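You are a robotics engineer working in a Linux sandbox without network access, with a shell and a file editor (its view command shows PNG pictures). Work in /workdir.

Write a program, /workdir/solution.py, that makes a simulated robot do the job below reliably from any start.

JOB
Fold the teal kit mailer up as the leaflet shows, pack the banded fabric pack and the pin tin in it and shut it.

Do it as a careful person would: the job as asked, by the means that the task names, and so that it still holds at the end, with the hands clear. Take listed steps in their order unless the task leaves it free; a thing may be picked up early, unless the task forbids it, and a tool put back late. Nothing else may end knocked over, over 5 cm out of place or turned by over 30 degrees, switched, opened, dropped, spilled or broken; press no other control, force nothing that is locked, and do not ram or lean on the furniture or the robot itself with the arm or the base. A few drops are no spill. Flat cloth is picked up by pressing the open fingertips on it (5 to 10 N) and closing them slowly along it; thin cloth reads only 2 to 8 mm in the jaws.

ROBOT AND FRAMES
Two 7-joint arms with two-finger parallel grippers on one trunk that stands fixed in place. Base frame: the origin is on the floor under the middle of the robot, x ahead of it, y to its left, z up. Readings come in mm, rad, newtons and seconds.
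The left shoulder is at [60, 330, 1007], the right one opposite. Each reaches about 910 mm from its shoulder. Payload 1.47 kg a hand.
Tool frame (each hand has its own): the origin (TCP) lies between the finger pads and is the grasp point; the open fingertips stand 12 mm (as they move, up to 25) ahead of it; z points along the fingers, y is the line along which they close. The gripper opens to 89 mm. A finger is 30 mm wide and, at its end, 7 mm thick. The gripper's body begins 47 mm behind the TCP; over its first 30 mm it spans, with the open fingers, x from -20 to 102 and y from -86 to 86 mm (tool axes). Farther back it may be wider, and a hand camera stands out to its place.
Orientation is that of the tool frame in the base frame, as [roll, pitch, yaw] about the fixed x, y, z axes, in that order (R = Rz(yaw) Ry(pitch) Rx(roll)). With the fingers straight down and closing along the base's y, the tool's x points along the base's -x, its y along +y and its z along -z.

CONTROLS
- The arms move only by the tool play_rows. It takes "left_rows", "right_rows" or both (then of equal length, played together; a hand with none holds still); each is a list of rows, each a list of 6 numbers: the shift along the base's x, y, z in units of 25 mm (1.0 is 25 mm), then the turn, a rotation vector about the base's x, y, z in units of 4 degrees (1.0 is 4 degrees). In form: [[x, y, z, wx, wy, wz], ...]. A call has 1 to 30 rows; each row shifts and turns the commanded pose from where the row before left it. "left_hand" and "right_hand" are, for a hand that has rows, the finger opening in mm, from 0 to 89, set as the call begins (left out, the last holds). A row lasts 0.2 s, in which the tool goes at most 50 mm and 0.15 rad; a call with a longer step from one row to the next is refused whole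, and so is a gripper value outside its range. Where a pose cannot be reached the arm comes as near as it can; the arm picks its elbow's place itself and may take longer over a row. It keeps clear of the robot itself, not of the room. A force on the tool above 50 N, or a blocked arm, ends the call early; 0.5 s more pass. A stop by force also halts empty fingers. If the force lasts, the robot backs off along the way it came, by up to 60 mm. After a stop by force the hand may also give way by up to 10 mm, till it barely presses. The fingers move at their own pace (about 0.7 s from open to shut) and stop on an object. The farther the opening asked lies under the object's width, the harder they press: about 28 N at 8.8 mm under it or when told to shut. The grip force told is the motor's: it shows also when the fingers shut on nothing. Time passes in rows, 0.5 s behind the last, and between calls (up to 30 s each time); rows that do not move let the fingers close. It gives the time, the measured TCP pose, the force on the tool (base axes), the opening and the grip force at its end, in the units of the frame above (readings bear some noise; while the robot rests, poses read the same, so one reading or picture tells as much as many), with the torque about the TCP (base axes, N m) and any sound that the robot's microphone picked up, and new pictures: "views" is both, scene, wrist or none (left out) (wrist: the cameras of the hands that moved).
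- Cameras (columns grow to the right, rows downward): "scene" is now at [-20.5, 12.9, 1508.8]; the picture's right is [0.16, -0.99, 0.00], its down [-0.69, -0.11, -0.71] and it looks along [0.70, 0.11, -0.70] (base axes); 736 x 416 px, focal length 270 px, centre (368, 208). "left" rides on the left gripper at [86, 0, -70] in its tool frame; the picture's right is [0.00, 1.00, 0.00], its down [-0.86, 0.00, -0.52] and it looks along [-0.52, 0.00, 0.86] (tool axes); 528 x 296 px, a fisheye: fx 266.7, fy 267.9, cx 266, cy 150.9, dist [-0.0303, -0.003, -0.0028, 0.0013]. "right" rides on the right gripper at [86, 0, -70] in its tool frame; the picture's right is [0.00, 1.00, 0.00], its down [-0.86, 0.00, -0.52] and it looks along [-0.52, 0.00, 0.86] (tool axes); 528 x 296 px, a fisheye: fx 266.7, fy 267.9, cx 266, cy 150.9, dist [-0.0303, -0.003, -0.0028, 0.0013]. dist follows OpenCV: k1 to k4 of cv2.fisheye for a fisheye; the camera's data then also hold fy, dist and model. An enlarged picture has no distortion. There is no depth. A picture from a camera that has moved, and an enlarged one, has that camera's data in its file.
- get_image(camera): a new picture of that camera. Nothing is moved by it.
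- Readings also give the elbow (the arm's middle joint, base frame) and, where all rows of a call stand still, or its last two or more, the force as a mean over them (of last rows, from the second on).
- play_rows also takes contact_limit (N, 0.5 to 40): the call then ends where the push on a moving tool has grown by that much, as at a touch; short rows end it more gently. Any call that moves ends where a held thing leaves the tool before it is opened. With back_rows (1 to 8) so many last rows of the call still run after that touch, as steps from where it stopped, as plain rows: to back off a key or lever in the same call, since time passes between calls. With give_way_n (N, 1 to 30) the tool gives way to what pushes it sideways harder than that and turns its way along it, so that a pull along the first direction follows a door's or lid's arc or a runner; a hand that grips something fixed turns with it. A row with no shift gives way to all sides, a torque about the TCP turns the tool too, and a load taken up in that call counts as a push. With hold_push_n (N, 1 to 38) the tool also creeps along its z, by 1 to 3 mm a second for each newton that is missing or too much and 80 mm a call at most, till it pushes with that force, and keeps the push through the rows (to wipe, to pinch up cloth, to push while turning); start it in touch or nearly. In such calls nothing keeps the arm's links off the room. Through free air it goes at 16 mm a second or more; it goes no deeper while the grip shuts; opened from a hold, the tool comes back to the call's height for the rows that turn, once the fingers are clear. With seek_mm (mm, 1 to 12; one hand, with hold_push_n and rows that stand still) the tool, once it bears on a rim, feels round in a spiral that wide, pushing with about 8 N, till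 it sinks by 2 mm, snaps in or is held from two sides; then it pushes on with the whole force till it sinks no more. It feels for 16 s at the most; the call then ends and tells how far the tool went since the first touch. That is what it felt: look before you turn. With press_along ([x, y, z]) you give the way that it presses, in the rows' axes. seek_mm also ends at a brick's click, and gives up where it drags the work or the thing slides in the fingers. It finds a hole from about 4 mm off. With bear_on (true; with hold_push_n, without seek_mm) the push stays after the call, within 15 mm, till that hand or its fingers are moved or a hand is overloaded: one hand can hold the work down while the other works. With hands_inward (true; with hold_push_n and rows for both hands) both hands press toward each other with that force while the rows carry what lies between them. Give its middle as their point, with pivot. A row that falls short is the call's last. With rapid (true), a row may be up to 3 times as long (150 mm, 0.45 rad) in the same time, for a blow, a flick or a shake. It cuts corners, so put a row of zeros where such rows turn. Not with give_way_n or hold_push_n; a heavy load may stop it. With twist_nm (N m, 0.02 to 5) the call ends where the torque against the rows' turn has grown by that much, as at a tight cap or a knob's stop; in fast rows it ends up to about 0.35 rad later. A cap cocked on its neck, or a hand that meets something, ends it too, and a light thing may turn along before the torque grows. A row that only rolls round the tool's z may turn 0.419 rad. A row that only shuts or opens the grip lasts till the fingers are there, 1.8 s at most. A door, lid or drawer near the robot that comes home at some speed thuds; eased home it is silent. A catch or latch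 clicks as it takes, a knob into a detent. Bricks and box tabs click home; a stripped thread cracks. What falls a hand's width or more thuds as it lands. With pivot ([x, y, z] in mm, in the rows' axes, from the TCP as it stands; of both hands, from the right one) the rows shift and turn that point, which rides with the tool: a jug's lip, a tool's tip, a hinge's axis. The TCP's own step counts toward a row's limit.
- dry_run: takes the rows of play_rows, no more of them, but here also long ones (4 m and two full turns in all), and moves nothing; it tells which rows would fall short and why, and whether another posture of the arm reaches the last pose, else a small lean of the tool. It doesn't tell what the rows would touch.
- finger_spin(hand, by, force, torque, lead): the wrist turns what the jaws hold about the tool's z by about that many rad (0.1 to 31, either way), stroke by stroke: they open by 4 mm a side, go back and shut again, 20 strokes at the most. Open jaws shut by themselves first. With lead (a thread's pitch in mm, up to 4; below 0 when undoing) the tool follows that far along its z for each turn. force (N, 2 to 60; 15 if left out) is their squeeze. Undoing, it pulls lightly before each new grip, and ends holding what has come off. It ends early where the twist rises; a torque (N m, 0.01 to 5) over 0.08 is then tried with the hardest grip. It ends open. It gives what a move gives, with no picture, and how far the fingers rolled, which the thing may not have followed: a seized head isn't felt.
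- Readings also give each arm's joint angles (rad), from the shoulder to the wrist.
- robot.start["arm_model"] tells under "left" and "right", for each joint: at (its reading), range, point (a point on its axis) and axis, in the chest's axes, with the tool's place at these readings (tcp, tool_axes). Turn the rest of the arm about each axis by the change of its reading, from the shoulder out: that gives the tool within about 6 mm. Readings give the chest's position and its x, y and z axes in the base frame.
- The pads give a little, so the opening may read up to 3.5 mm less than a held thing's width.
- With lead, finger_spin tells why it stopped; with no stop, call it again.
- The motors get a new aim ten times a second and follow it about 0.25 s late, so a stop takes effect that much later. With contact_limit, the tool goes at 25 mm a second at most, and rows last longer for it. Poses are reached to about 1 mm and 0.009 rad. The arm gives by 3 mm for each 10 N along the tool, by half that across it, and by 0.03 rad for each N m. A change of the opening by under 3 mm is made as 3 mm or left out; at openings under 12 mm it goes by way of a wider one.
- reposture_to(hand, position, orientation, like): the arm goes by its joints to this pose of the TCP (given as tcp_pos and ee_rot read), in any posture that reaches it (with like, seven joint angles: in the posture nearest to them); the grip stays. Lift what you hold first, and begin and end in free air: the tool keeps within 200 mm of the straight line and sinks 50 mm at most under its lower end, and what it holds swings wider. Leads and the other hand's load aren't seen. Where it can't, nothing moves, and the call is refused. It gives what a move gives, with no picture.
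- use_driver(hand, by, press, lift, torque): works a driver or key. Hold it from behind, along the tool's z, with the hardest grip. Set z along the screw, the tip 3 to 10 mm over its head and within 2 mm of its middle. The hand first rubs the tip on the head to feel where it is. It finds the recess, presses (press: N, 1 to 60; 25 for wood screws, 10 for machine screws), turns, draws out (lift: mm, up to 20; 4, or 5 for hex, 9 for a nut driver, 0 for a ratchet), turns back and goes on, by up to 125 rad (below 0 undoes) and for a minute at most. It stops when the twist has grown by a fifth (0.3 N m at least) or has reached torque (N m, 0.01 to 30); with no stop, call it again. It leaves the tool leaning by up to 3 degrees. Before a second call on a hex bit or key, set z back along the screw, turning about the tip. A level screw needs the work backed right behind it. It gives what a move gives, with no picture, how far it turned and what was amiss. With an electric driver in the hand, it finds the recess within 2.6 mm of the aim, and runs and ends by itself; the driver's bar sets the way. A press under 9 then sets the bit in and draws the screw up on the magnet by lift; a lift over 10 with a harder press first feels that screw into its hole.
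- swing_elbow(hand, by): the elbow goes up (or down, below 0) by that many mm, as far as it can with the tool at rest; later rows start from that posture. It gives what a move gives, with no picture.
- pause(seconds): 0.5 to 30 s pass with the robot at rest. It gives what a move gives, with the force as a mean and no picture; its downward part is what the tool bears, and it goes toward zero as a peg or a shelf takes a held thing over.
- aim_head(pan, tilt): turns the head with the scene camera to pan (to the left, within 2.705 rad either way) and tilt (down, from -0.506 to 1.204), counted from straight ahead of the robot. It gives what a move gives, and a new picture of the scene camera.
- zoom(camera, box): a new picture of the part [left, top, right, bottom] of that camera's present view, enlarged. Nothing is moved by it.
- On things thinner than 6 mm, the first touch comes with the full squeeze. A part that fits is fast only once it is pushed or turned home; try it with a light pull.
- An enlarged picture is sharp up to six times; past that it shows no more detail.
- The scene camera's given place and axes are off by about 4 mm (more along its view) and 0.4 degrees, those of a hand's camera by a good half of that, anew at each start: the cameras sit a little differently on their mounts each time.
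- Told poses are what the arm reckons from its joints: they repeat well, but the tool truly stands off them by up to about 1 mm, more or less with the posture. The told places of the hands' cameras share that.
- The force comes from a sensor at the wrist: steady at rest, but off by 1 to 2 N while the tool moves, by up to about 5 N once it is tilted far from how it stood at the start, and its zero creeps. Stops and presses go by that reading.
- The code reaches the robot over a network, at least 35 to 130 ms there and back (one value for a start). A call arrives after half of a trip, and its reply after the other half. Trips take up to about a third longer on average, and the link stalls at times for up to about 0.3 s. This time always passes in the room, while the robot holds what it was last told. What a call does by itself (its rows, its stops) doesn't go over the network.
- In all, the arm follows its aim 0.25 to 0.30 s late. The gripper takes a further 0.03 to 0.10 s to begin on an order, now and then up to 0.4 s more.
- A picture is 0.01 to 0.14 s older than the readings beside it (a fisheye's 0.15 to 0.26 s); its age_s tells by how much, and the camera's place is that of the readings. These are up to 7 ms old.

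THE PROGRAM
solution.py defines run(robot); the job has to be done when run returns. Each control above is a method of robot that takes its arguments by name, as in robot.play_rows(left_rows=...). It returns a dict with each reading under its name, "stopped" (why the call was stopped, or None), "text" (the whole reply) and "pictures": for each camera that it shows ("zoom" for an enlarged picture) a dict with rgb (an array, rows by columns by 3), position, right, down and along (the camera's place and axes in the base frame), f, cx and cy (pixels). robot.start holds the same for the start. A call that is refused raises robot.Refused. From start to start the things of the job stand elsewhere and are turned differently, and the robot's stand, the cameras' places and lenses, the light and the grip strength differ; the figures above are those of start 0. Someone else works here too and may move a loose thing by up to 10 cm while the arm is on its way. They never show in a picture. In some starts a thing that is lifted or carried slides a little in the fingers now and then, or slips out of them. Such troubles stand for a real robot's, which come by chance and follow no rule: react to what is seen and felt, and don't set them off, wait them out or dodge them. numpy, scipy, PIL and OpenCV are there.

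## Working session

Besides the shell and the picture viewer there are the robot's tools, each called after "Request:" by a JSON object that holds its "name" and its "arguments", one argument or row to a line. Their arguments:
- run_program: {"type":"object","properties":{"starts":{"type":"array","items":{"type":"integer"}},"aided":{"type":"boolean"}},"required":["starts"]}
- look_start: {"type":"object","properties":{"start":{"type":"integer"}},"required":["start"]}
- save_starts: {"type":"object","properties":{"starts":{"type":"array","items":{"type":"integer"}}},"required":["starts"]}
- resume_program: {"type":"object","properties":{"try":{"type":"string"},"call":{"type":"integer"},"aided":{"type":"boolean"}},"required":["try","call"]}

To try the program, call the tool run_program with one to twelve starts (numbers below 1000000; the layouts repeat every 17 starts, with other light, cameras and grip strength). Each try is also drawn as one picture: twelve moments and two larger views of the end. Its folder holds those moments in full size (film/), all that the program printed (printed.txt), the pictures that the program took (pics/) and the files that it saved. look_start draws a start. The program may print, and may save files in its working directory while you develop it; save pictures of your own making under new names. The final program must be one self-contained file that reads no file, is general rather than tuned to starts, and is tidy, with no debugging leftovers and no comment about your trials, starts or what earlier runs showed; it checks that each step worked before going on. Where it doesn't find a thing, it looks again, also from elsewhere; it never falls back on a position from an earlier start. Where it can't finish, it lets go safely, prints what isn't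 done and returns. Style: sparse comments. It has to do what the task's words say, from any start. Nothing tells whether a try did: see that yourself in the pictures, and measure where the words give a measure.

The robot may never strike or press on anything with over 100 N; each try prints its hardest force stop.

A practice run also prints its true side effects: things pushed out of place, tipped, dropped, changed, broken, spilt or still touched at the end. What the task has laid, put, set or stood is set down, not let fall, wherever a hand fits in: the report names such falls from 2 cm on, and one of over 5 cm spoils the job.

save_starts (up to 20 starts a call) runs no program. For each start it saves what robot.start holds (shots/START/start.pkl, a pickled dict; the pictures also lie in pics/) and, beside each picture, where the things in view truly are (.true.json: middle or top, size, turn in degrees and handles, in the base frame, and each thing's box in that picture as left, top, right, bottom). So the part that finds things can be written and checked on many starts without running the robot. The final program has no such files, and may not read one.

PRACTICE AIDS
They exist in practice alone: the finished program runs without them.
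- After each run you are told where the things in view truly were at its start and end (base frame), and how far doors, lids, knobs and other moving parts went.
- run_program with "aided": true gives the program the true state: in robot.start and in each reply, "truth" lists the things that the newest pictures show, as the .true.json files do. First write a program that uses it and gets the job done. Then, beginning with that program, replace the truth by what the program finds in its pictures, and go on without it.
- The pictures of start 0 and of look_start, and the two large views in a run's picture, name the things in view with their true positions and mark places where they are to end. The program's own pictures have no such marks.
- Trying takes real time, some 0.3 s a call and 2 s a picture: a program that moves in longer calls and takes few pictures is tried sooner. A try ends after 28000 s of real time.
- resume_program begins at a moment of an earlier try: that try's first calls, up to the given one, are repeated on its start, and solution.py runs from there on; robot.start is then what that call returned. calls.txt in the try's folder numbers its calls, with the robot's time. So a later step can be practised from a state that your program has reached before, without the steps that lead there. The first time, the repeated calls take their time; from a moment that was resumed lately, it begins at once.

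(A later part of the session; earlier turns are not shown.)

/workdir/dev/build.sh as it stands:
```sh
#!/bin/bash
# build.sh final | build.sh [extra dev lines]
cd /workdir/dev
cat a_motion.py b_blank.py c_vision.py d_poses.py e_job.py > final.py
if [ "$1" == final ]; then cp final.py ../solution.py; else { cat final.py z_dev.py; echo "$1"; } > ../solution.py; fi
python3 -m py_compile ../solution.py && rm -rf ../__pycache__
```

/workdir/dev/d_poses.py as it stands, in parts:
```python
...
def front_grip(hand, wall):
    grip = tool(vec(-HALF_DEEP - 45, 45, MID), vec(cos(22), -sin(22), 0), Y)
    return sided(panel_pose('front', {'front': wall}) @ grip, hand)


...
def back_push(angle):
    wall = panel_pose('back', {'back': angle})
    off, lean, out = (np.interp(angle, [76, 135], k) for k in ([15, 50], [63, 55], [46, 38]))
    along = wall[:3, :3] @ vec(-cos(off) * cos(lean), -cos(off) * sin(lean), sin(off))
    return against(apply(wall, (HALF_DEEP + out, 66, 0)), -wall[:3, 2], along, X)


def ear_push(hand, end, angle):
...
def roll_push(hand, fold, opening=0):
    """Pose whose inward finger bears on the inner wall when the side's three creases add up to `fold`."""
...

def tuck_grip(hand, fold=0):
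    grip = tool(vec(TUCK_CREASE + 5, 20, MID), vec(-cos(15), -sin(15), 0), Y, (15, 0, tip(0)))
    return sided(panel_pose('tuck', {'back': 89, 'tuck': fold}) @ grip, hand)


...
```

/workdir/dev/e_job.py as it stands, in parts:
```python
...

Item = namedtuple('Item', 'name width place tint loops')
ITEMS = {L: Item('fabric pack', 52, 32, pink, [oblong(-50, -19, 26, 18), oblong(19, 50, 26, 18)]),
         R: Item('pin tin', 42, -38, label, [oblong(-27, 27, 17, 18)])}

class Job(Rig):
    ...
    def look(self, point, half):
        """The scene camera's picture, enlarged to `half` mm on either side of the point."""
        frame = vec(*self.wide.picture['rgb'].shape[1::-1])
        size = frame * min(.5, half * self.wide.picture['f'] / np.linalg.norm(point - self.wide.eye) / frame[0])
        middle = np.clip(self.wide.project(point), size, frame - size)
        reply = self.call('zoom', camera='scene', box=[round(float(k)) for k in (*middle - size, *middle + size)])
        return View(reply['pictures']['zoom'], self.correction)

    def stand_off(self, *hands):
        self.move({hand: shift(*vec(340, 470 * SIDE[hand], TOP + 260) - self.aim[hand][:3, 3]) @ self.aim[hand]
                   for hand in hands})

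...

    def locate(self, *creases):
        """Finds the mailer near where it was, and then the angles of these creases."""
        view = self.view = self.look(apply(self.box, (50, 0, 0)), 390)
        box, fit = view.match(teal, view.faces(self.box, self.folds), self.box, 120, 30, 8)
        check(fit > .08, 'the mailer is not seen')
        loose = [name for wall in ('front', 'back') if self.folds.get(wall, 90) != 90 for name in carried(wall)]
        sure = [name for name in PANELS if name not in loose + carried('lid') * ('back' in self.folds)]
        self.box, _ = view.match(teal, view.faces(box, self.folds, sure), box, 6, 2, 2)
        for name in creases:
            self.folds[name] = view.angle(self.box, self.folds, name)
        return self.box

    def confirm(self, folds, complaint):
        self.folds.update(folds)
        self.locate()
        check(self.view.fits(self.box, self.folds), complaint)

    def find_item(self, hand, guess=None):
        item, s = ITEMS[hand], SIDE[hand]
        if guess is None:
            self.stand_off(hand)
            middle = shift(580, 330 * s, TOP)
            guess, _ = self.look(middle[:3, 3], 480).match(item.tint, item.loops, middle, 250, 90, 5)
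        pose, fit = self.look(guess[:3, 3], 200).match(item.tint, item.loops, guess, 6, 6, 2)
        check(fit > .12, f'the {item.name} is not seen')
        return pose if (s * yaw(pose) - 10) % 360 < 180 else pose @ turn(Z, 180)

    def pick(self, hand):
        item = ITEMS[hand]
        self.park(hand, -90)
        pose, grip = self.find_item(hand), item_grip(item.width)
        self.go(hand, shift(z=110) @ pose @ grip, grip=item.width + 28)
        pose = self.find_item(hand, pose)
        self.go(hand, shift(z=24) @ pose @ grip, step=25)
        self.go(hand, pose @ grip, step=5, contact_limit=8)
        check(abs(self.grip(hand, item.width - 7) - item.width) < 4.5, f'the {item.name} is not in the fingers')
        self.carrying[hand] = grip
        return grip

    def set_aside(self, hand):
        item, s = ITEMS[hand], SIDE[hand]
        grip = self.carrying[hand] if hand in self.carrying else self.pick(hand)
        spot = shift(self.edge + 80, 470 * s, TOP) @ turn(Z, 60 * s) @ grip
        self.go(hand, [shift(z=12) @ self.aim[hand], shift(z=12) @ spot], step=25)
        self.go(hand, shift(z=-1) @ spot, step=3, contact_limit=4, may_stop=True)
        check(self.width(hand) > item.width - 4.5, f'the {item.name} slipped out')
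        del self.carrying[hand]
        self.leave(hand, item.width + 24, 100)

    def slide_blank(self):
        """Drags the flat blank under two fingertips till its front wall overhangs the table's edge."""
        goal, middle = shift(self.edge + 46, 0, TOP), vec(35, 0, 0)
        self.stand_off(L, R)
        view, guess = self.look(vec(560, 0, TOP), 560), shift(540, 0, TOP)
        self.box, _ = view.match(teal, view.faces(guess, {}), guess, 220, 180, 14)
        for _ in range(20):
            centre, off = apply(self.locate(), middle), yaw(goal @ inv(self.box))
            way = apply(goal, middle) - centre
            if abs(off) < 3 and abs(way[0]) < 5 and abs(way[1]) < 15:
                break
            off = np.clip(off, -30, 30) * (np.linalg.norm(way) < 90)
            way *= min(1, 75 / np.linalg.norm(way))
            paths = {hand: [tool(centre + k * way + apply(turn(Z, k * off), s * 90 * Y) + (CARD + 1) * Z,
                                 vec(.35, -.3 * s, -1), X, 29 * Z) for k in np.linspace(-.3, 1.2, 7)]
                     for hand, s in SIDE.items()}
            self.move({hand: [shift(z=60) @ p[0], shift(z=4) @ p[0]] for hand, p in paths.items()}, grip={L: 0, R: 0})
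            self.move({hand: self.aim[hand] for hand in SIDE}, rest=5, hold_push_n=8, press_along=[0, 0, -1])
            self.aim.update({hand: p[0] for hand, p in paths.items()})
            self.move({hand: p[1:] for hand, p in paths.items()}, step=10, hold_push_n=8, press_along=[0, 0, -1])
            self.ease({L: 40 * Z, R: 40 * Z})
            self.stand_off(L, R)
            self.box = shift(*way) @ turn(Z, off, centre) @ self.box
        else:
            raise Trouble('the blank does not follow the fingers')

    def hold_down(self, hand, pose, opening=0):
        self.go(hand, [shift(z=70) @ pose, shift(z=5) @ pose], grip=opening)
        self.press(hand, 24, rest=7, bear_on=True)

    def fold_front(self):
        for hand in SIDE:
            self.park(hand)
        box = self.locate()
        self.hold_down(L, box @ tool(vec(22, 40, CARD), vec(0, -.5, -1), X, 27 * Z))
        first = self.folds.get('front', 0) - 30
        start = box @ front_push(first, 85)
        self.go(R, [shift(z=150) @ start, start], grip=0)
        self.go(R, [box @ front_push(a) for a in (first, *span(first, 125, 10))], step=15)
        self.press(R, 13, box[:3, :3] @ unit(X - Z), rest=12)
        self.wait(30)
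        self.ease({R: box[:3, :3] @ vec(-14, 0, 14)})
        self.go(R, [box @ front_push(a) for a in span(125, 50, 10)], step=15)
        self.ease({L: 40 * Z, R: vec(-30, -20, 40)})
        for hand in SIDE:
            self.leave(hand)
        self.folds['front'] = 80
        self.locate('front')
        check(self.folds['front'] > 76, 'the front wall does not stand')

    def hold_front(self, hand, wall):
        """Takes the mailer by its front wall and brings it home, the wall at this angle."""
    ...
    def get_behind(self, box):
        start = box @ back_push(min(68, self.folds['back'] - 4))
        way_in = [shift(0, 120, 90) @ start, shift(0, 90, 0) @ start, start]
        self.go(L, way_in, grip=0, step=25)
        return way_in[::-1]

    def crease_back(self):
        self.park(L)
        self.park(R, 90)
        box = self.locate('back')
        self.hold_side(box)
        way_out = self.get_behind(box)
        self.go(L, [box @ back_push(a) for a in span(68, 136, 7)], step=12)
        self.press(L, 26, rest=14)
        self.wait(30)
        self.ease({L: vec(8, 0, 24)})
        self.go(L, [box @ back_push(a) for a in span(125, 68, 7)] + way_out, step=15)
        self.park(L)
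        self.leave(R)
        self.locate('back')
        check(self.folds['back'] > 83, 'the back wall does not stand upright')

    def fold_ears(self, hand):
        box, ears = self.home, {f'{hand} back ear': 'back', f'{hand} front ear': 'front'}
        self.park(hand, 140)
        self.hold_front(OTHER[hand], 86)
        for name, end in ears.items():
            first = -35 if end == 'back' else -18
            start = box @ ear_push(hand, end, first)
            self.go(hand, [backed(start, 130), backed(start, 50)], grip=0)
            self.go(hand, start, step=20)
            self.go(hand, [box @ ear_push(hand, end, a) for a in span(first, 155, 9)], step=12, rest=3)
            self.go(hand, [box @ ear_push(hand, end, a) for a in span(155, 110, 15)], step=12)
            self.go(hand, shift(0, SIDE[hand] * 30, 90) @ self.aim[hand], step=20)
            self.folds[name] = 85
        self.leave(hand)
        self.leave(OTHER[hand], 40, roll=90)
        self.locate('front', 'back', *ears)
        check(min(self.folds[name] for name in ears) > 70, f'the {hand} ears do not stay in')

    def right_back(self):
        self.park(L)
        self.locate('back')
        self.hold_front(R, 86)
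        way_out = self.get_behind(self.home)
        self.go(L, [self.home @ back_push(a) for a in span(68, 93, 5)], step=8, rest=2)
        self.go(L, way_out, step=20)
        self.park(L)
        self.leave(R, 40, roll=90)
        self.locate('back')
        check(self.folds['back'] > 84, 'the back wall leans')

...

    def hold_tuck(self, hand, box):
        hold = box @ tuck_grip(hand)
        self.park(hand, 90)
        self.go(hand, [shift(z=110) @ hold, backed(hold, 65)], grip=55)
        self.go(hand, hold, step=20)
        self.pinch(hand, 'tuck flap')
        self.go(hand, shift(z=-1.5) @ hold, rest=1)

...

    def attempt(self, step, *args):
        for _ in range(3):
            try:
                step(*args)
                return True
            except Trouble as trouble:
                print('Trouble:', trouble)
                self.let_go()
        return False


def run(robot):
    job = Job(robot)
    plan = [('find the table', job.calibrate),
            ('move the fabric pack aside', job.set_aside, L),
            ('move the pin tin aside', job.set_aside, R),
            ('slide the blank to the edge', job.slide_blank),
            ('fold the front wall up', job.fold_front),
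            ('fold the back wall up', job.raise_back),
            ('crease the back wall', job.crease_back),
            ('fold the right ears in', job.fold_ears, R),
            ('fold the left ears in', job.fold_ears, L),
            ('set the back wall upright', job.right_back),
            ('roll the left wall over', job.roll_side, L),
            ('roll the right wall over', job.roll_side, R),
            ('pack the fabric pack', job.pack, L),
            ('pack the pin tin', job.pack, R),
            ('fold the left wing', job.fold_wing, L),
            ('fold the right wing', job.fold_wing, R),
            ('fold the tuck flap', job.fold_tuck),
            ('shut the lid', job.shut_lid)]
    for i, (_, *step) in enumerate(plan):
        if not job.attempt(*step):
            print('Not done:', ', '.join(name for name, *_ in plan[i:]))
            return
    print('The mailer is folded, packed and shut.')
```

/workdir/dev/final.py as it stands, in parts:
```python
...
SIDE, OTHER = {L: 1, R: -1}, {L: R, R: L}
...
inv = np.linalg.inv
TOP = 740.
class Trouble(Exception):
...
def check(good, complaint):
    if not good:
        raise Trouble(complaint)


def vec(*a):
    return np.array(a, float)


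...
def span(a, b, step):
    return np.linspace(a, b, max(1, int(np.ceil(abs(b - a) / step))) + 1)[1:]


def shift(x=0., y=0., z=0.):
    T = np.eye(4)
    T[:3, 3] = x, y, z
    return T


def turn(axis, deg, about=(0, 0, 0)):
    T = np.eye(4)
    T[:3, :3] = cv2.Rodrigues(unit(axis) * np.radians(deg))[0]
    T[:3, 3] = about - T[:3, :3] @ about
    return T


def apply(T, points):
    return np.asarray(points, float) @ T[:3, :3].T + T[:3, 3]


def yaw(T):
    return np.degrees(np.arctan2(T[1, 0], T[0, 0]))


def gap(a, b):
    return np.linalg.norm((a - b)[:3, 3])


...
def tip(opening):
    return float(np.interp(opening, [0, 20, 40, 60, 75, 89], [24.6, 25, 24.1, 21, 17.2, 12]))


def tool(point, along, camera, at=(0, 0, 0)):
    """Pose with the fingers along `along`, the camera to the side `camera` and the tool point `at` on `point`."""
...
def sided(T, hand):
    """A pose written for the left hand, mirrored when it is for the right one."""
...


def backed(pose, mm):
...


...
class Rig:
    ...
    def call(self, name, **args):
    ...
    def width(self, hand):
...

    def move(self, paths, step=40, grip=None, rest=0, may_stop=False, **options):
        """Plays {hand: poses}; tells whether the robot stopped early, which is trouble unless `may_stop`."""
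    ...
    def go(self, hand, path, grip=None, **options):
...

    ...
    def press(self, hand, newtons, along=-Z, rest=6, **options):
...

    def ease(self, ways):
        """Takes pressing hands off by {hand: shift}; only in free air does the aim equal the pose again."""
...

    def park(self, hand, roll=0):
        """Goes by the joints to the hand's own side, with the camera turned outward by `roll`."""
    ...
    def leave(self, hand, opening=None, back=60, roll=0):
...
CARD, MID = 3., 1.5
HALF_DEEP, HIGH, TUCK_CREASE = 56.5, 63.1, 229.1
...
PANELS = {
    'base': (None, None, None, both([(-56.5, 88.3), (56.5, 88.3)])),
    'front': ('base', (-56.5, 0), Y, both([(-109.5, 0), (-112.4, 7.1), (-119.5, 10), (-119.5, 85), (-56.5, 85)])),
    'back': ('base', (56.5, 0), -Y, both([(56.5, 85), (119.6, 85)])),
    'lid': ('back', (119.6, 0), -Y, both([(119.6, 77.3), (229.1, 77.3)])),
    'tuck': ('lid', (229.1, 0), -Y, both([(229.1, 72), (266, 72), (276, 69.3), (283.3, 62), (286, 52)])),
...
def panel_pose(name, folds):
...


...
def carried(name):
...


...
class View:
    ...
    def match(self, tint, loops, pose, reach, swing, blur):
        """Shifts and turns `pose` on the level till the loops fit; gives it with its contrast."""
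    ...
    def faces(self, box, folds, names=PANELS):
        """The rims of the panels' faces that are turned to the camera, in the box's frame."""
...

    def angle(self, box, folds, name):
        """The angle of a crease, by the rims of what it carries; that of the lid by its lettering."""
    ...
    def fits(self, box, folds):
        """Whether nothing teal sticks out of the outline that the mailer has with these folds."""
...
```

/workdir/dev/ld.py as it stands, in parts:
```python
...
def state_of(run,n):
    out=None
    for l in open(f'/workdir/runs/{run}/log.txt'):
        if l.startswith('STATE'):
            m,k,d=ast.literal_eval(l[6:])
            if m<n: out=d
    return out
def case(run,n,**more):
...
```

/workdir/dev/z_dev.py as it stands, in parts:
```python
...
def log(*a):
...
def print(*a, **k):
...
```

```bash
cd /workdir/dev; cp e_job.py old/e_job_049.py; python3 - <<'E'
def sub(s, a, b):
    assert s.count(a) == 1, (s.count(a), a)
    return s.replace(a, b)
def between(s, a, b, new):
    i, j = s.index(a), s.index(b)
    return s[:i] + new + s[j:]
p='d_poses.py'; s=open(p).read()
s=sub(s,"def tuck_grip(",'''def curl_push(hand, outer):
    """Open jaws round a side that has sprung back curled, with its outer wall at this angle."""
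    return sided(panel_pose('left outer', {'left outer': outer - 90}) @ roll_push(L, 180, 54), hand)


def tuck_grip(''')
open(p,'w').write(s)

p='e_job.py'; s=open(p).read()
s=sub(s,"    def stand_off(self",'''    def views(self, point, half, hand):
        """Pictures of a place: from the head and, where that one won't do, from this hand."""
        yield self.look(point, half)
        was = self.aim[hand]
        self.go(hand, shift(*point + 300 * Z + 140 * was[:3, 0] - was[:3, 3]) @ was, may_stop=True)
        picture = self.call('get_image', camera=hand)['pictures'][hand]
        self.go(hand, was)
        yield View(picture)

    def stand_off(self''')
s=between(s,"    def locate(self","    def pick(self",'''    def locate(self, *creases):
        """Finds the mailer near where it was, and then the angles of these creases."""
        for view in self.views(apply(self.box, (50, 0, 0)), 390, L if R in self.carrying else R):
            box, fit = view.match(teal, view.faces(self.box, self.folds), self.box, 120, 30, 8)
            if fit > .08:
                break
        else:
            raise Trouble('the mailer is not seen')
        loose = [name for wall in ('front', 'back', 'left outer', 'right outer') if self.folds.get(wall, 0) % 90
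                 for name in carried(wall)]
        sure = [name for name in PANELS if name not in loose + carried('lid') * ('back' in self.folds)]
        self.view, (self.box, _) = view, view.match(teal, view.faces(box, self.folds, sure), box, 6, 2, 2)
        for name in creases:
            self.folds[name] = view.angle(self.box, self.folds, name)
        return self.box

    def confirm(self, folds, complaint):
        self.folds.update(folds)
        self.locate()
        lid = self.folds.get('lid', 0)
        check(any(self.view.fits(self.box, {**self.folds, 'lid': lid - lean}) for lean in (0, 2, 4, 6)), complaint)

    def find_item(self, hand, guess=None):
        item, s = ITEMS[hand], SIDE[hand]
        if guess is not None:
            pose, fit = self.look(guess[:3, 3], 200).match(item.tint, item.loops, guess, 6, 6, 2)
            check(fit > .2, f'the {item.name} has been moved')
            return pose if (s * yaw(pose) - 10) % 360 < 180 else pose @ turn(Z, 180)
        self.stand_off(hand)
        middle = shift(580, 330 * s, TOP)
        for view in self.views(middle[:3, 3], 480, hand):
            pose, fit = view.match(item.tint, item.loops, middle, 250, 90, 5)
            if fit > .2:
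                return self.find_item(hand, pose)
        raise Trouble(f'the {item.name} is not seen')

''')
s=between(s,"    def set_aside(self","    def slide_blank(self",'''    def set_aside(self, hand):
        item, s = ITEMS[hand], SIDE[hand]
        high, grip = (100, self.carrying[hand]) if hand in self.carrying else (12, self.pick(hand))
        spot = shift(self.edge + 80, 470 * s, TOP) @ turn(Z, 60 * s) @ grip
        lifted = shift(z=high + (spot - self.aim[hand])[2, 3]) @ self.aim[hand]
        self.go(hand, [lifted, shift(z=high) @ spot, shift(z=12) @ spot], step=25)
        self.go(hand, shift(z=-1) @ spot, step=3, contact_limit=4, may_stop=True)
        check(self.width(hand) > item.width - 4.5, f'the {item.name} slipped out')
        del self.carrying[hand]
        self.leave(hand, item.width + 24, 100)

''')
s=sub(s,"""            self.move({hand: p[1:] for hand, p in paths.items()}, step=10, hold_push_n=8, press_along=[0, 0, -1])
""","""            self.move({hand: p[1:] for hand, p in paths.items()}, step=10, may_stop=True,
                      hold_push_n=8, press_along=[0, 0, -1])
""")
s=sub(s,"""        box = self.locate()
        self.hold_down(L, box @ tool(vec(22, 40, CARD), vec(0, -.5, -1), X, 27 * Z))
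        first = self.folds.get('front', 0) - 30
""","""        box = self.locate('front')
        self.hold_down(L, box @ tool(vec(22, 40, CARD), vec(0, -.5, -1), X, 27 * Z))
        first = self.folds['front'] - 30
""")
s=sub(s,"""            self.go(hand, [box @ ear_push(hand, end, a) for a in span(first, 155, 9)], step=12, rest=3)
            self.go(hand, [box @ ear_push(hand, end, a) for a in span(155, 110, 15)], step=12)
""","""            self.go(hand, [box @ ear_push(hand, end, a) for a in span(first, 161, 9)], step=12, rest=8)
            self.go(hand, [box @ ear_push(hand, end, a) for a in span(161, 110, 15)], step=12)
""")
s=between(s,"    def right_back(self","    def hold_tuck(self",'''    def lift_side(self, hand):
        """Catches a side's edge from below, where it overhangs the table, and bends it up."""
        box, holder, near = self.home, OTHER[hand], shift(self.edge + 8, 0, TOP)
        self.park(hand, -100)
        hold = self.hold_front(holder, 88)
        self.go(holder, near @ front_grip(holder, 88), step=15)
        start, out = near @ roll_push(hand, -5), shift(y=SIDE[hand] * 50)
        self.go(hand, [shift(z=120) @ out @ start, out @ start], grip=0)
        self.go(hand, start, step=20)
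        self.go(hand, [near @ roll_push(hand, a) for a in span(-5, 20, 6)], step=15)
        self.move({holder: hold, hand: box @ roll_push(hand, 20)}, step=15)
        self.go(hand, [box @ roll_push(hand, a) for a in (*span(20, 92, 7), *span(92, 34, 12))], step=15)
        self.leave(hand, roll=-100)
        self.leave(holder, 40, roll=90)
        self.folds[hand + ' outer'] = 44
        self.locate(hand + ' outer')
        check(self.folds[hand + ' outer'] > 34, f'the {hand} wall does not stay up')

    def roll_side(self, hand):
        box, holder, creases = self.home, OTHER[hand], [f'{hand} {name}' for name in ('outer', 'top', 'inner')]
        self.park(hand)
        self.hold_front(holder, 88)
        if self.folds['back'] != 90 or hand == L:
            way_out = self.get_behind(box)
            self.go(L, [box @ back_push(a) for a in span(68, 93, 5)], step=8, rest=2)
            self.go(L, way_out, step=20)
            self.leave(L, back=0)
        self.park(hand, -100)
        if creases[1] in self.folds:
            start = box @ curl_push(hand, 34)
            self.go(hand, [shift(z=80) @ backed(start, 70), backed(start, 70)], grip=54)
            self.go(hand, [box @ curl_push(hand, a) for a in (34, *span(34, 90, 6))], step=10, may_stop=True)
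        else:
            self.go(hand, backed(box @ roll_push(hand, 30), 70), grip=0)
            self.go(hand, [box @ roll_push(hand, a) for a in (30, *span(30, 92, 7))], step=15)
            self.go(hand, box @ roll_push(hand, 92, 54), grip=54, step=10)
            self.go(hand, [box @ roll_push(hand, a, 54) for a in span(92, 180, 8)], step=10)
        self.folds.update(zip(creases, (42, 40, 60)))
        for fold, opening in ((205, 52), (225, 47), (240, 40), (250, 31)):
            self.go(hand, box @ roll_push(hand, fold, opening), grip=opening, step=4, may_stop=True)
        clicks = self.clicks
        self.go(hand, box @ roll_push(hand, 270, 10), grip=0, step=3, rest=4, may_stop=True)
        check(7 < self.width(hand) < 13, f'the {hand} wall does not roll over')
        self.press(hand, 32, rest=12, may_stop=True)
        self.grip(hand, 24)
        self.ease({hand: 75 * Z})
        top = box @ sided(tool(vec(0, 84, HIGH + CARD), -Z, -X, tip(0) * Z), hand)
        self.go(hand, shift(z=18) @ top, grip=0, rest=3)
        for newtons in (25, 33, 37):
            self.go(hand, shift(z=4) @ top, step=7)
            self.press(hand, newtons, rest=9)
            self.ease({hand: 20 * Z})
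            if self.clicks - clicks > 1:
                break
        self.leave(hand, roll=-90)
        self.leave(holder, 40, roll=90)
        check(self.clicks - clicks > 1, f'the tabs of the {hand} wall do not click home')
        self.folds.update(dict.fromkeys((*creases, 'front', 'back'), 90))

    def pack(self, hand):
        item, s = ITEMS[hand], SIDE[hand]
        grip = self.pick(hand)
        box = self.locate()

        def inside(u, high):
            return box @ shift(u, item.place, CARD + high) @ turn(X, 10 * s, (0, -s * item.width / 2, 0)) @ grip

        self.go(hand, shift(z=25) @ self.aim[hand], step=25)
        self.go(hand, [box @ shift(-10, s * 270, 25) @ turn(Z, s * 50) @ grip,
                       box @ shift(-12, s * 190, 95) @ turn(Z, s * 35) @ grip,
                       box @ shift(-12, item.place, 95) @ grip, inside(-10, 78)], step=30)
        # The pack is nearly as long as the box: nudging the lid with it lines the two up.
        self.go(hand, [inside(item.depth + 2, 76), inside(item.depth, 70)], step=6)
        self.go(hand, inside(item.depth, 14), step=5, contact_limit=6)
        self.go(hand, inside(item.depth, -3), step=2, contact_limit=3, may_stop=True)
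        check(self.width(hand) > item.width - 4.5, f'the {item.name} slipped out')
        del self.carrying[hand]
        self.grip(hand, item.width + 7)
        self.go(hand, shift(*box[:3, :3] @ vec(-8, -s * 10, 60)) @ self.aim[hand], step=15)
        self.go(hand, shift(-25, 0, 60) @ self.aim[hand])
        self.leave(hand, back=30, roll=-90)

''')
s=sub(s,"""Item = namedtuple('Item', 'name width place tint loops')
ITEMS = {L: Item('fabric pack', 52, 32, pink,""","""Item = namedtuple('Item', 'name width depth place tint loops')
ITEMS = {L: Item('fabric pack', 52, 10, 32, pink,""")
s=sub(s,"Item('pin tin', 42, -38,","Item('pin tin', 42, 2, -38,")
s=sub(s,"        if self.folds['back'] != 90 or hand == L:","        if hand == L:")
s=sub(s,"""        self.go(L, way_in, grip=0, step=25)
""","""        self.go(L, way_in, grip=0, step=25)
""")
s=sub(s,"""        self.go(L, [box @ back_push(a) for a in span(125, 68, 7)] + way_out, step=15)
        self.park(L)
""","""        self.go(L, [box @ back_push(a) for a in span(125, 68, 7)] + way_out, step=15)
        self.leave(L, back=0)
""")
s=sub(s,"""    def attempt(self, step, *args):
""",'''    def fetch(self):
        """Brings the mailer home by its front wall if it has strayed."""
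        if self.folds.get('front', 0) > 60 and (gap(self.locate(), self.home) > 25 or abs(yaw(self.box)) > 8):
            hand = L if yaw(self.box) > 0 else R
            self.hold_front(hand, self.folds['front'])
            self.leave(hand, 40)

    def attempt(self, step, *args):
''')
s=sub(s,"""        for _ in range(3):
            try:
                step(*args)
""","""        for again in range(4):
            try:
                if again:
                    self.fetch()
                step(*args)
""")
s=sub(s,"""            ('set the back wall upright', job.right_back),
            ('roll the left wall over', job.roll_side, L),
""","""            ('fold the left wall up', job.lift_side, L),
            ('roll the left wall over', job.roll_side, L),
            ('fold the right wall up', job.lift_side, R),
""")
open(p,'w').write(s)
E
cat > t2.py <<'E'
from ld import *
for st,n in ((1,284),(7,296),(14,326),(15,296)):
    run=f'049_start{st}'
    ns=[int(l.split('#')[1].split()[0]) for l in open(f'/workdir/runs/{run}/log.txt') if '> #' in l and ' box ' in l]
    n=min(ns,key=lambda k:abs(k-n))
    for n in (ns[ns.index(n)-2],ns[ns.index(n)-1],n):
        v,box,folds=case(run,n); out=[]
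        for h,it in ITEMS.items():
            p,f=v.match(it.tint,it.loops,box@shift(0,0,CARD),55,90,4); q=inv(box)@p
            out.append(f'{it.name} {q[:2,3]} {yaw(q):.0f} {f:.2f}')
        print(run,n,out)
E
./build.sh final; python3 t2.py
```

```text
049_start1 256 ['fabric pack [-9.5 47. ] -90 0.00', 'pin tin [-45.  40.] -89 0.07']
049_start1 274 ['fabric pack [ 5.5 30. ] 0 0.40', 'pin tin [-9.5 31. ] 85 0.17']
049_start1 284 ['fabric pack [ 5.5 30. ] 0 0.39', 'pin tin [  1.5 -36.5] 1 0.54']
049_start7 268 ['fabric pack [ 4.5 31. ] 0 0.37', 'pin tin [-6.  31.5] 85 0.15']
049_start7 286 ['fabric pack [ 4.5 31. ] 0 0.37', 'pin tin [-6.5 31.5] 84 0.14']
049_start7 296 ['fabric pack [ 4.5 31. ] 0 0.37', 'pin tin [  3.5 -36.5] 0 0.59']
049_start14 298 ['fabric pack [-40.5  43. ] -79 0.01', 'pin tin [-44.   40.5] -89 0.07']
049_start14 316 ['fabric pack [ 4.3 31. ] 0 0.38', 'pin tin [-8.7 32. ] 85 0.14']
049_start14 326 ['fabric pack [ 4.8 31.5] -1 0.37', 'pin tin [  0.7 -36.5] 0 0.53']
049_start15 268 ['fabric pack [-30.2  45.3] -79 0.01', 'pin tin [-44.7  41.3] -90 0.08']
049_start15 286 ['fabric pack [ 3.8 31.5] -1 0.39', 'pin tin [-8.7 32. ] 84 0.16']
049_start15 296 ['fabric pack [ 3.8 31. ] -1 0.39', 'pin tin [  2.7 -35.5] -1 0.55']
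```

```bash
cd /workdir; ls dev; wc -l dev/*.py solution.py
```

```text
a_motion.py
b_blank.py
build.sh
c_vision.py
clear.py
core.py
d_poses.py
dbg.py
e_job.py
exp1.py
final.py
ld.py
lg.sh
lib.py
mk.sh
mont.py
old
ov.py
st.py
steps.py
sum.sh
t1.py
t2.py
t_crop.py
t_items.py
vis.py
vision.py
z_dev.py
   197 dev/a_motion.py
    35 dev/b_blank.py
   131 dev/c_vision.py
   112 dev/clear.py
   189 dev/core.py
    85 dev/d_poses.py
    61 dev/dbg.py
   458 dev/e_job.py
    39 dev/exp1.py
   906 dev/final.py
    61 dev/ld.py
   136 dev/lib.py
    11 dev/mont.py
    20 dev/ov.py
     7 dev/st.py
   378 dev/steps.py
    10 dev/t1.py
    11 dev/t2.py
    12 dev/t_crop.py
    13 dev/t_items.py
    18 dev/vis.py
   100 dev/vision.py
    98 dev/z_dev.py
   906 solution.py
  3994 total
```

```bash
cd /workdir/dev; cat a_motion.py b_blank.py
```

```text
"""Folds the teal kit mailer, packs the fabric pack and the pin tin in it and shuts it.

Lengths are in mm and angles in degrees. Poses are 4x4 matrices.
"""
from collections import namedtuple
from contextlib import suppress

import cv2
import numpy as np
from scipy.optimize import least_squares
from scipy.spatial.transform import Rotation

L, R = 'left', 'right'
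SIDE, OTHER = {L: 1, R: -1}, {L: R, R: L}
X, Y, Z = np.eye(3)
inv = np.linalg.inv
TOP = 740.


class Trouble(Exception):
    pass


def check(good, complaint):
    if not good:
        raise Trouble(complaint)


def vec(*a):
    return np.array(a, float)


def unit(a):
    return a / np.linalg.norm(a)


def sin(deg):
    return np.sin(np.radians(deg))


def cos(deg):
    return np.cos(np.radians(deg))


def span(a, b, step):
    return np.linspace(a, b, max(1, int(np.ceil(abs(b - a) / step))) + 1)[1:]


def shift(x=0., y=0., z=0.):
    T = np.eye(4)
    T[:3, 3] = x, y, z
    return T


def turn(axis, deg, about=(0, 0, 0)):
    T = np.eye(4)
    T[:3, :3] = cv2.Rodrigues(unit(axis) * np.radians(deg))[0]
    T[:3, 3] = about - T[:3, :3] @ about
    return T


def apply(T, points):
    return np.asarray(points, float) @ T[:3, :3].T + T[:3, 3]


def yaw(T):
    return np.degrees(np.arctan2(T[1, 0], T[0, 0]))


def gap(a, b):
    return np.linalg.norm((a - b)[:3, 3])


# The hands

FINGERTIP = np.array([(x, y, 24.6) for x in (-15, 15) for y in (-4.5, 4.5)]
                     + [(x, y, 17) for x in (-11, 11) for y in (-13, 13)])


def tip(opening):
    return float(np.interp(opening, [0, 20, 40, 60, 75, 89], [24.6, 25, 24.1, 21, 17.2, 12]))


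def tool(point, along, camera, at=(0, 0, 0)):
    """Pose with the fingers along `along`, the camera to the side `camera` and the tool point `at` on `point`."""
    z = unit(along)
    x = unit(camera - z * np.dot(camera, z))
    T = np.eye(4)
    T[:3, :3] = np.column_stack([x, np.cross(z, x), z])
    T[:3, 3] = point - T[:3, :3] @ at
    return T


def against(point, normal, along, camera):
    """Pose of the shut fingers, their tip over `point` and just touching the face with this outward normal."""
    T = tool(point, along, camera, tip(0) * Z)
    return shift(*-normal * ((apply(T, FINGERTIP) - point) @ normal).min()) @ T


def sided(T, hand):
    """A pose written for the left hand, mirrored when it is for the right one."""
    mirror = np.diag([1., SIDE[hand], 1, 1])
    return mirror @ T @ mirror


def backed(pose, mm):
    return pose @ shift(z=-mm)


def rows_between(a, b, step):
    way, twist = (b - a)[:3, 3], Rotation.from_matrix(b[:3, :3] @ a[:3, :3].T).as_rotvec()
    count = max(1, int(np.ceil(max(np.linalg.norm(way) / step, np.linalg.norm(twist) / .13) - 1e-6)))
    return [(np.r_[way / 25, np.degrees(twist) / 4] / count).tolist()] * count


class Rig:
    def __init__(self, robot):
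        self.robot, self.now, self.clicks = robot, dict(robot.start), 0
        self.aim = {hand: self.pose(hand) for hand in SIDE}

    def call(self, name, **args):
        try:
            reply = getattr(self.robot, name)(**args)
        except self.robot.Refused as why:
            raise Trouble(f'{name} was refused: {why}') from None
        self.now.update(reply)
        self.clicks += sum(line.count('click') for line in reply['text'].splitlines() if 'heard' in line)
        return reply

    def pose(self, hand):
        T = shift(*self.now[hand + '_tcp_pos'])
        T[:3, :3] = Rotation.from_euler('xyz', self.now[hand + '_ee_rot']).as_matrix()
        return T

    def force(self, hand):
        return np.array(self.now[hand + '_wrist_force'])

    def width(self, hand):
        return self.now[hand + '_gripper_width']

    def move(self, paths, step=40, grip=None, rest=0, may_stop=False, **options):
        """Plays {hand: poses}; tells whether the robot stopped early, which is trouble unless `may_stop`."""
        grip = grip or {}
        rows = {hand: [] for hand in {**paths, **grip}}
        for hand, path in paths.items():
            for goal in np.reshape(path, (-1, 4, 4)):
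                rows[hand] += rows_between(self.aim[hand], goal, step)
                self.aim[hand] = goal
        count = max(1, max(map(len, rows.values())) + rest)
        for i in range(0, count, 30):
            args = {hand + '_rows': (r + [[0.] * 6] * count)[i:min(count, i + 30)] for hand, r in rows.items()}
            args.update({hand + '_hand': float(w) for hand, w in grip.items() if i == 0})
            reply = self.call('play_rows', **args, **options)
            if reply['stopped'] or 'out of reach' in reply['text']:
                self.aim.update({hand: self.pose(hand) for hand in rows})
                check(may_stop, reply['stopped'] or 'a pose is out of reach')
                return True
        return False

    def go(self, hand, path, grip=None, **options):
        return self.move({hand: path}, grip=None if grip is None else {hand: grip}, **options)

    def grip(self, hand, opening):
        self.move({}, grip={hand: opening}, rest=3, may_stop=True)
        return self.width(hand)

    def press(self, hand, newtons, along=-Z, rest=6, **options):
        self.go(hand, self.aim[hand], hold_push_n=newtons, press_along=along.tolist(), rest=rest, **options)
        self.aim[hand] = self.pose(hand)

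    def ease(self, ways):
        """Takes pressing hands off by {hand: shift}; only in free air does the aim equal the pose again."""
        self.move({hand: shift(*way) @ self.aim[hand] for hand, way in ways.items()}, step=12, may_stop=True)
        self.aim.update({hand: self.pose(hand) for hand in ways})

    def park(self, hand, roll=0):
        """Goes by the joints to the hand's own side, with the camera turned outward by `roll`."""
        s = SIDE[hand]
        goal = sided(tool(vec(400, 360, TOP + 240), -Z, vec(cos(roll), sin(roll), 0)), hand)
        self.call('reposture_to', hand=hand, position=goal[:3, 3].tolist(),
                  orientation=Rotation.from_matrix(goal[:3, :3]).as_euler('xyz').tolist(),
                  like=[.3 * s, -.4, -.4 * s, 2.4, -.2 * s, 1.1, float(s * np.radians(roll))])
        self.aim[hand] = goal if gap(goal, self.pose(hand)) < 3 else self.pose(hand)

    def leave(self, hand, opening=None, back=60, roll=0):
        if opening:
            self.grip(hand, opening)
        away = backed(self.aim[hand], back)
        above = shift(0, SIDE[hand] * 60, max(0, TOP + 170 - away[2, 3])) @ away
        aside = tool(vec(400, 360 * SIDE[hand], TOP + 240), -Z, X)
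        aside[:3, :3] = Rotation.align_vectors([-Z], [away[:3, 2]])[0].as_matrix() @ away[:3, :3]
        for pose in (away, above, aside):
            self.go(hand, pose, may_stop=True)
        self.park(hand, roll)

    def wait(self, seconds):
        self.call('pause', seconds=seconds)


# The blank in its own frame: x to the lid, y to the left, z up from the table. Each panel is given
# with its parent, a point and the direction of its crease, and its outline.
CARD, MID = 3., 1.5
HALF_DEEP, HIGH, TUCK_CREASE = 56.5, 63.1, 229.1


def both(half):
    return half + [(u, -v) for u, v in half[::-1]]


PANELS = {
    'base': (None, None, None, both([(-56.5, 88.3), (56.5, 88.3)])),
    'front': ('base', (-56.5, 0), Y, both([(-109.5, 0), (-112.4, 7.1), (-119.5, 10), (-119.5, 85), (-56.5, 85)])),
    'back': ('base', (56.5, 0), -Y, both([(56.5, 85), (119.6, 85)])),
    'lid': ('back', (119.6, 0), -Y, both([(119.6, 77.3), (229.1, 77.3)])),
    'tuck': ('lid', (229.1, 0), -Y, both([(229.1, 72), (266, 72), (276, 69.3), (283.3, 62), (286, 52)])),
}
for _hand, _s in SIDE.items():
    for _name, _parent, _v, _outline in (
            ('front ear', 'front', 85, [(-59, 85), (-117, 85), (-116, 112), (-102, 137), (-59, 137)]),
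            ('back ear', 'back', 85, [(59, 85), (117, 85), (116, 112), (102, 137), (59, 137)]),
            ('outer', 'base', 88.3, [(-57.7, 88.3), (57.7, 88.3), (57.7, 151.4), (-57.7, 151.4)]),
            ('top', _hand + ' outer', 151.4, [(-57.7, 151.4), (57.7, 151.4), (57.7, 158.2), (-57.7, 158.2)]),
            ('inner', _hand + ' top', 158.2, [(-53.7, 158.2), (53.7, 158.2), (51, 220.2), (-51, 220.2)]),
            ('wing', 'lid', 77.3, [(120.5, 77.3), (135, 102), (150, 116), (170, 130), (206, 130), (223, 77.3)])):
        PANELS[f'{_hand} {_name}'] = (_parent, (0, _s * _v), _s * X, [(u, _s * v) for u, v in _outline])


def panel_pose(name, folds):
    parent, point, axis, _ = PANELS[name]
    if parent is None:
        return np.eye(4)
    return panel_pose(parent, folds) @ turn(axis, folds.get(name, 0), (*point, MID))
```

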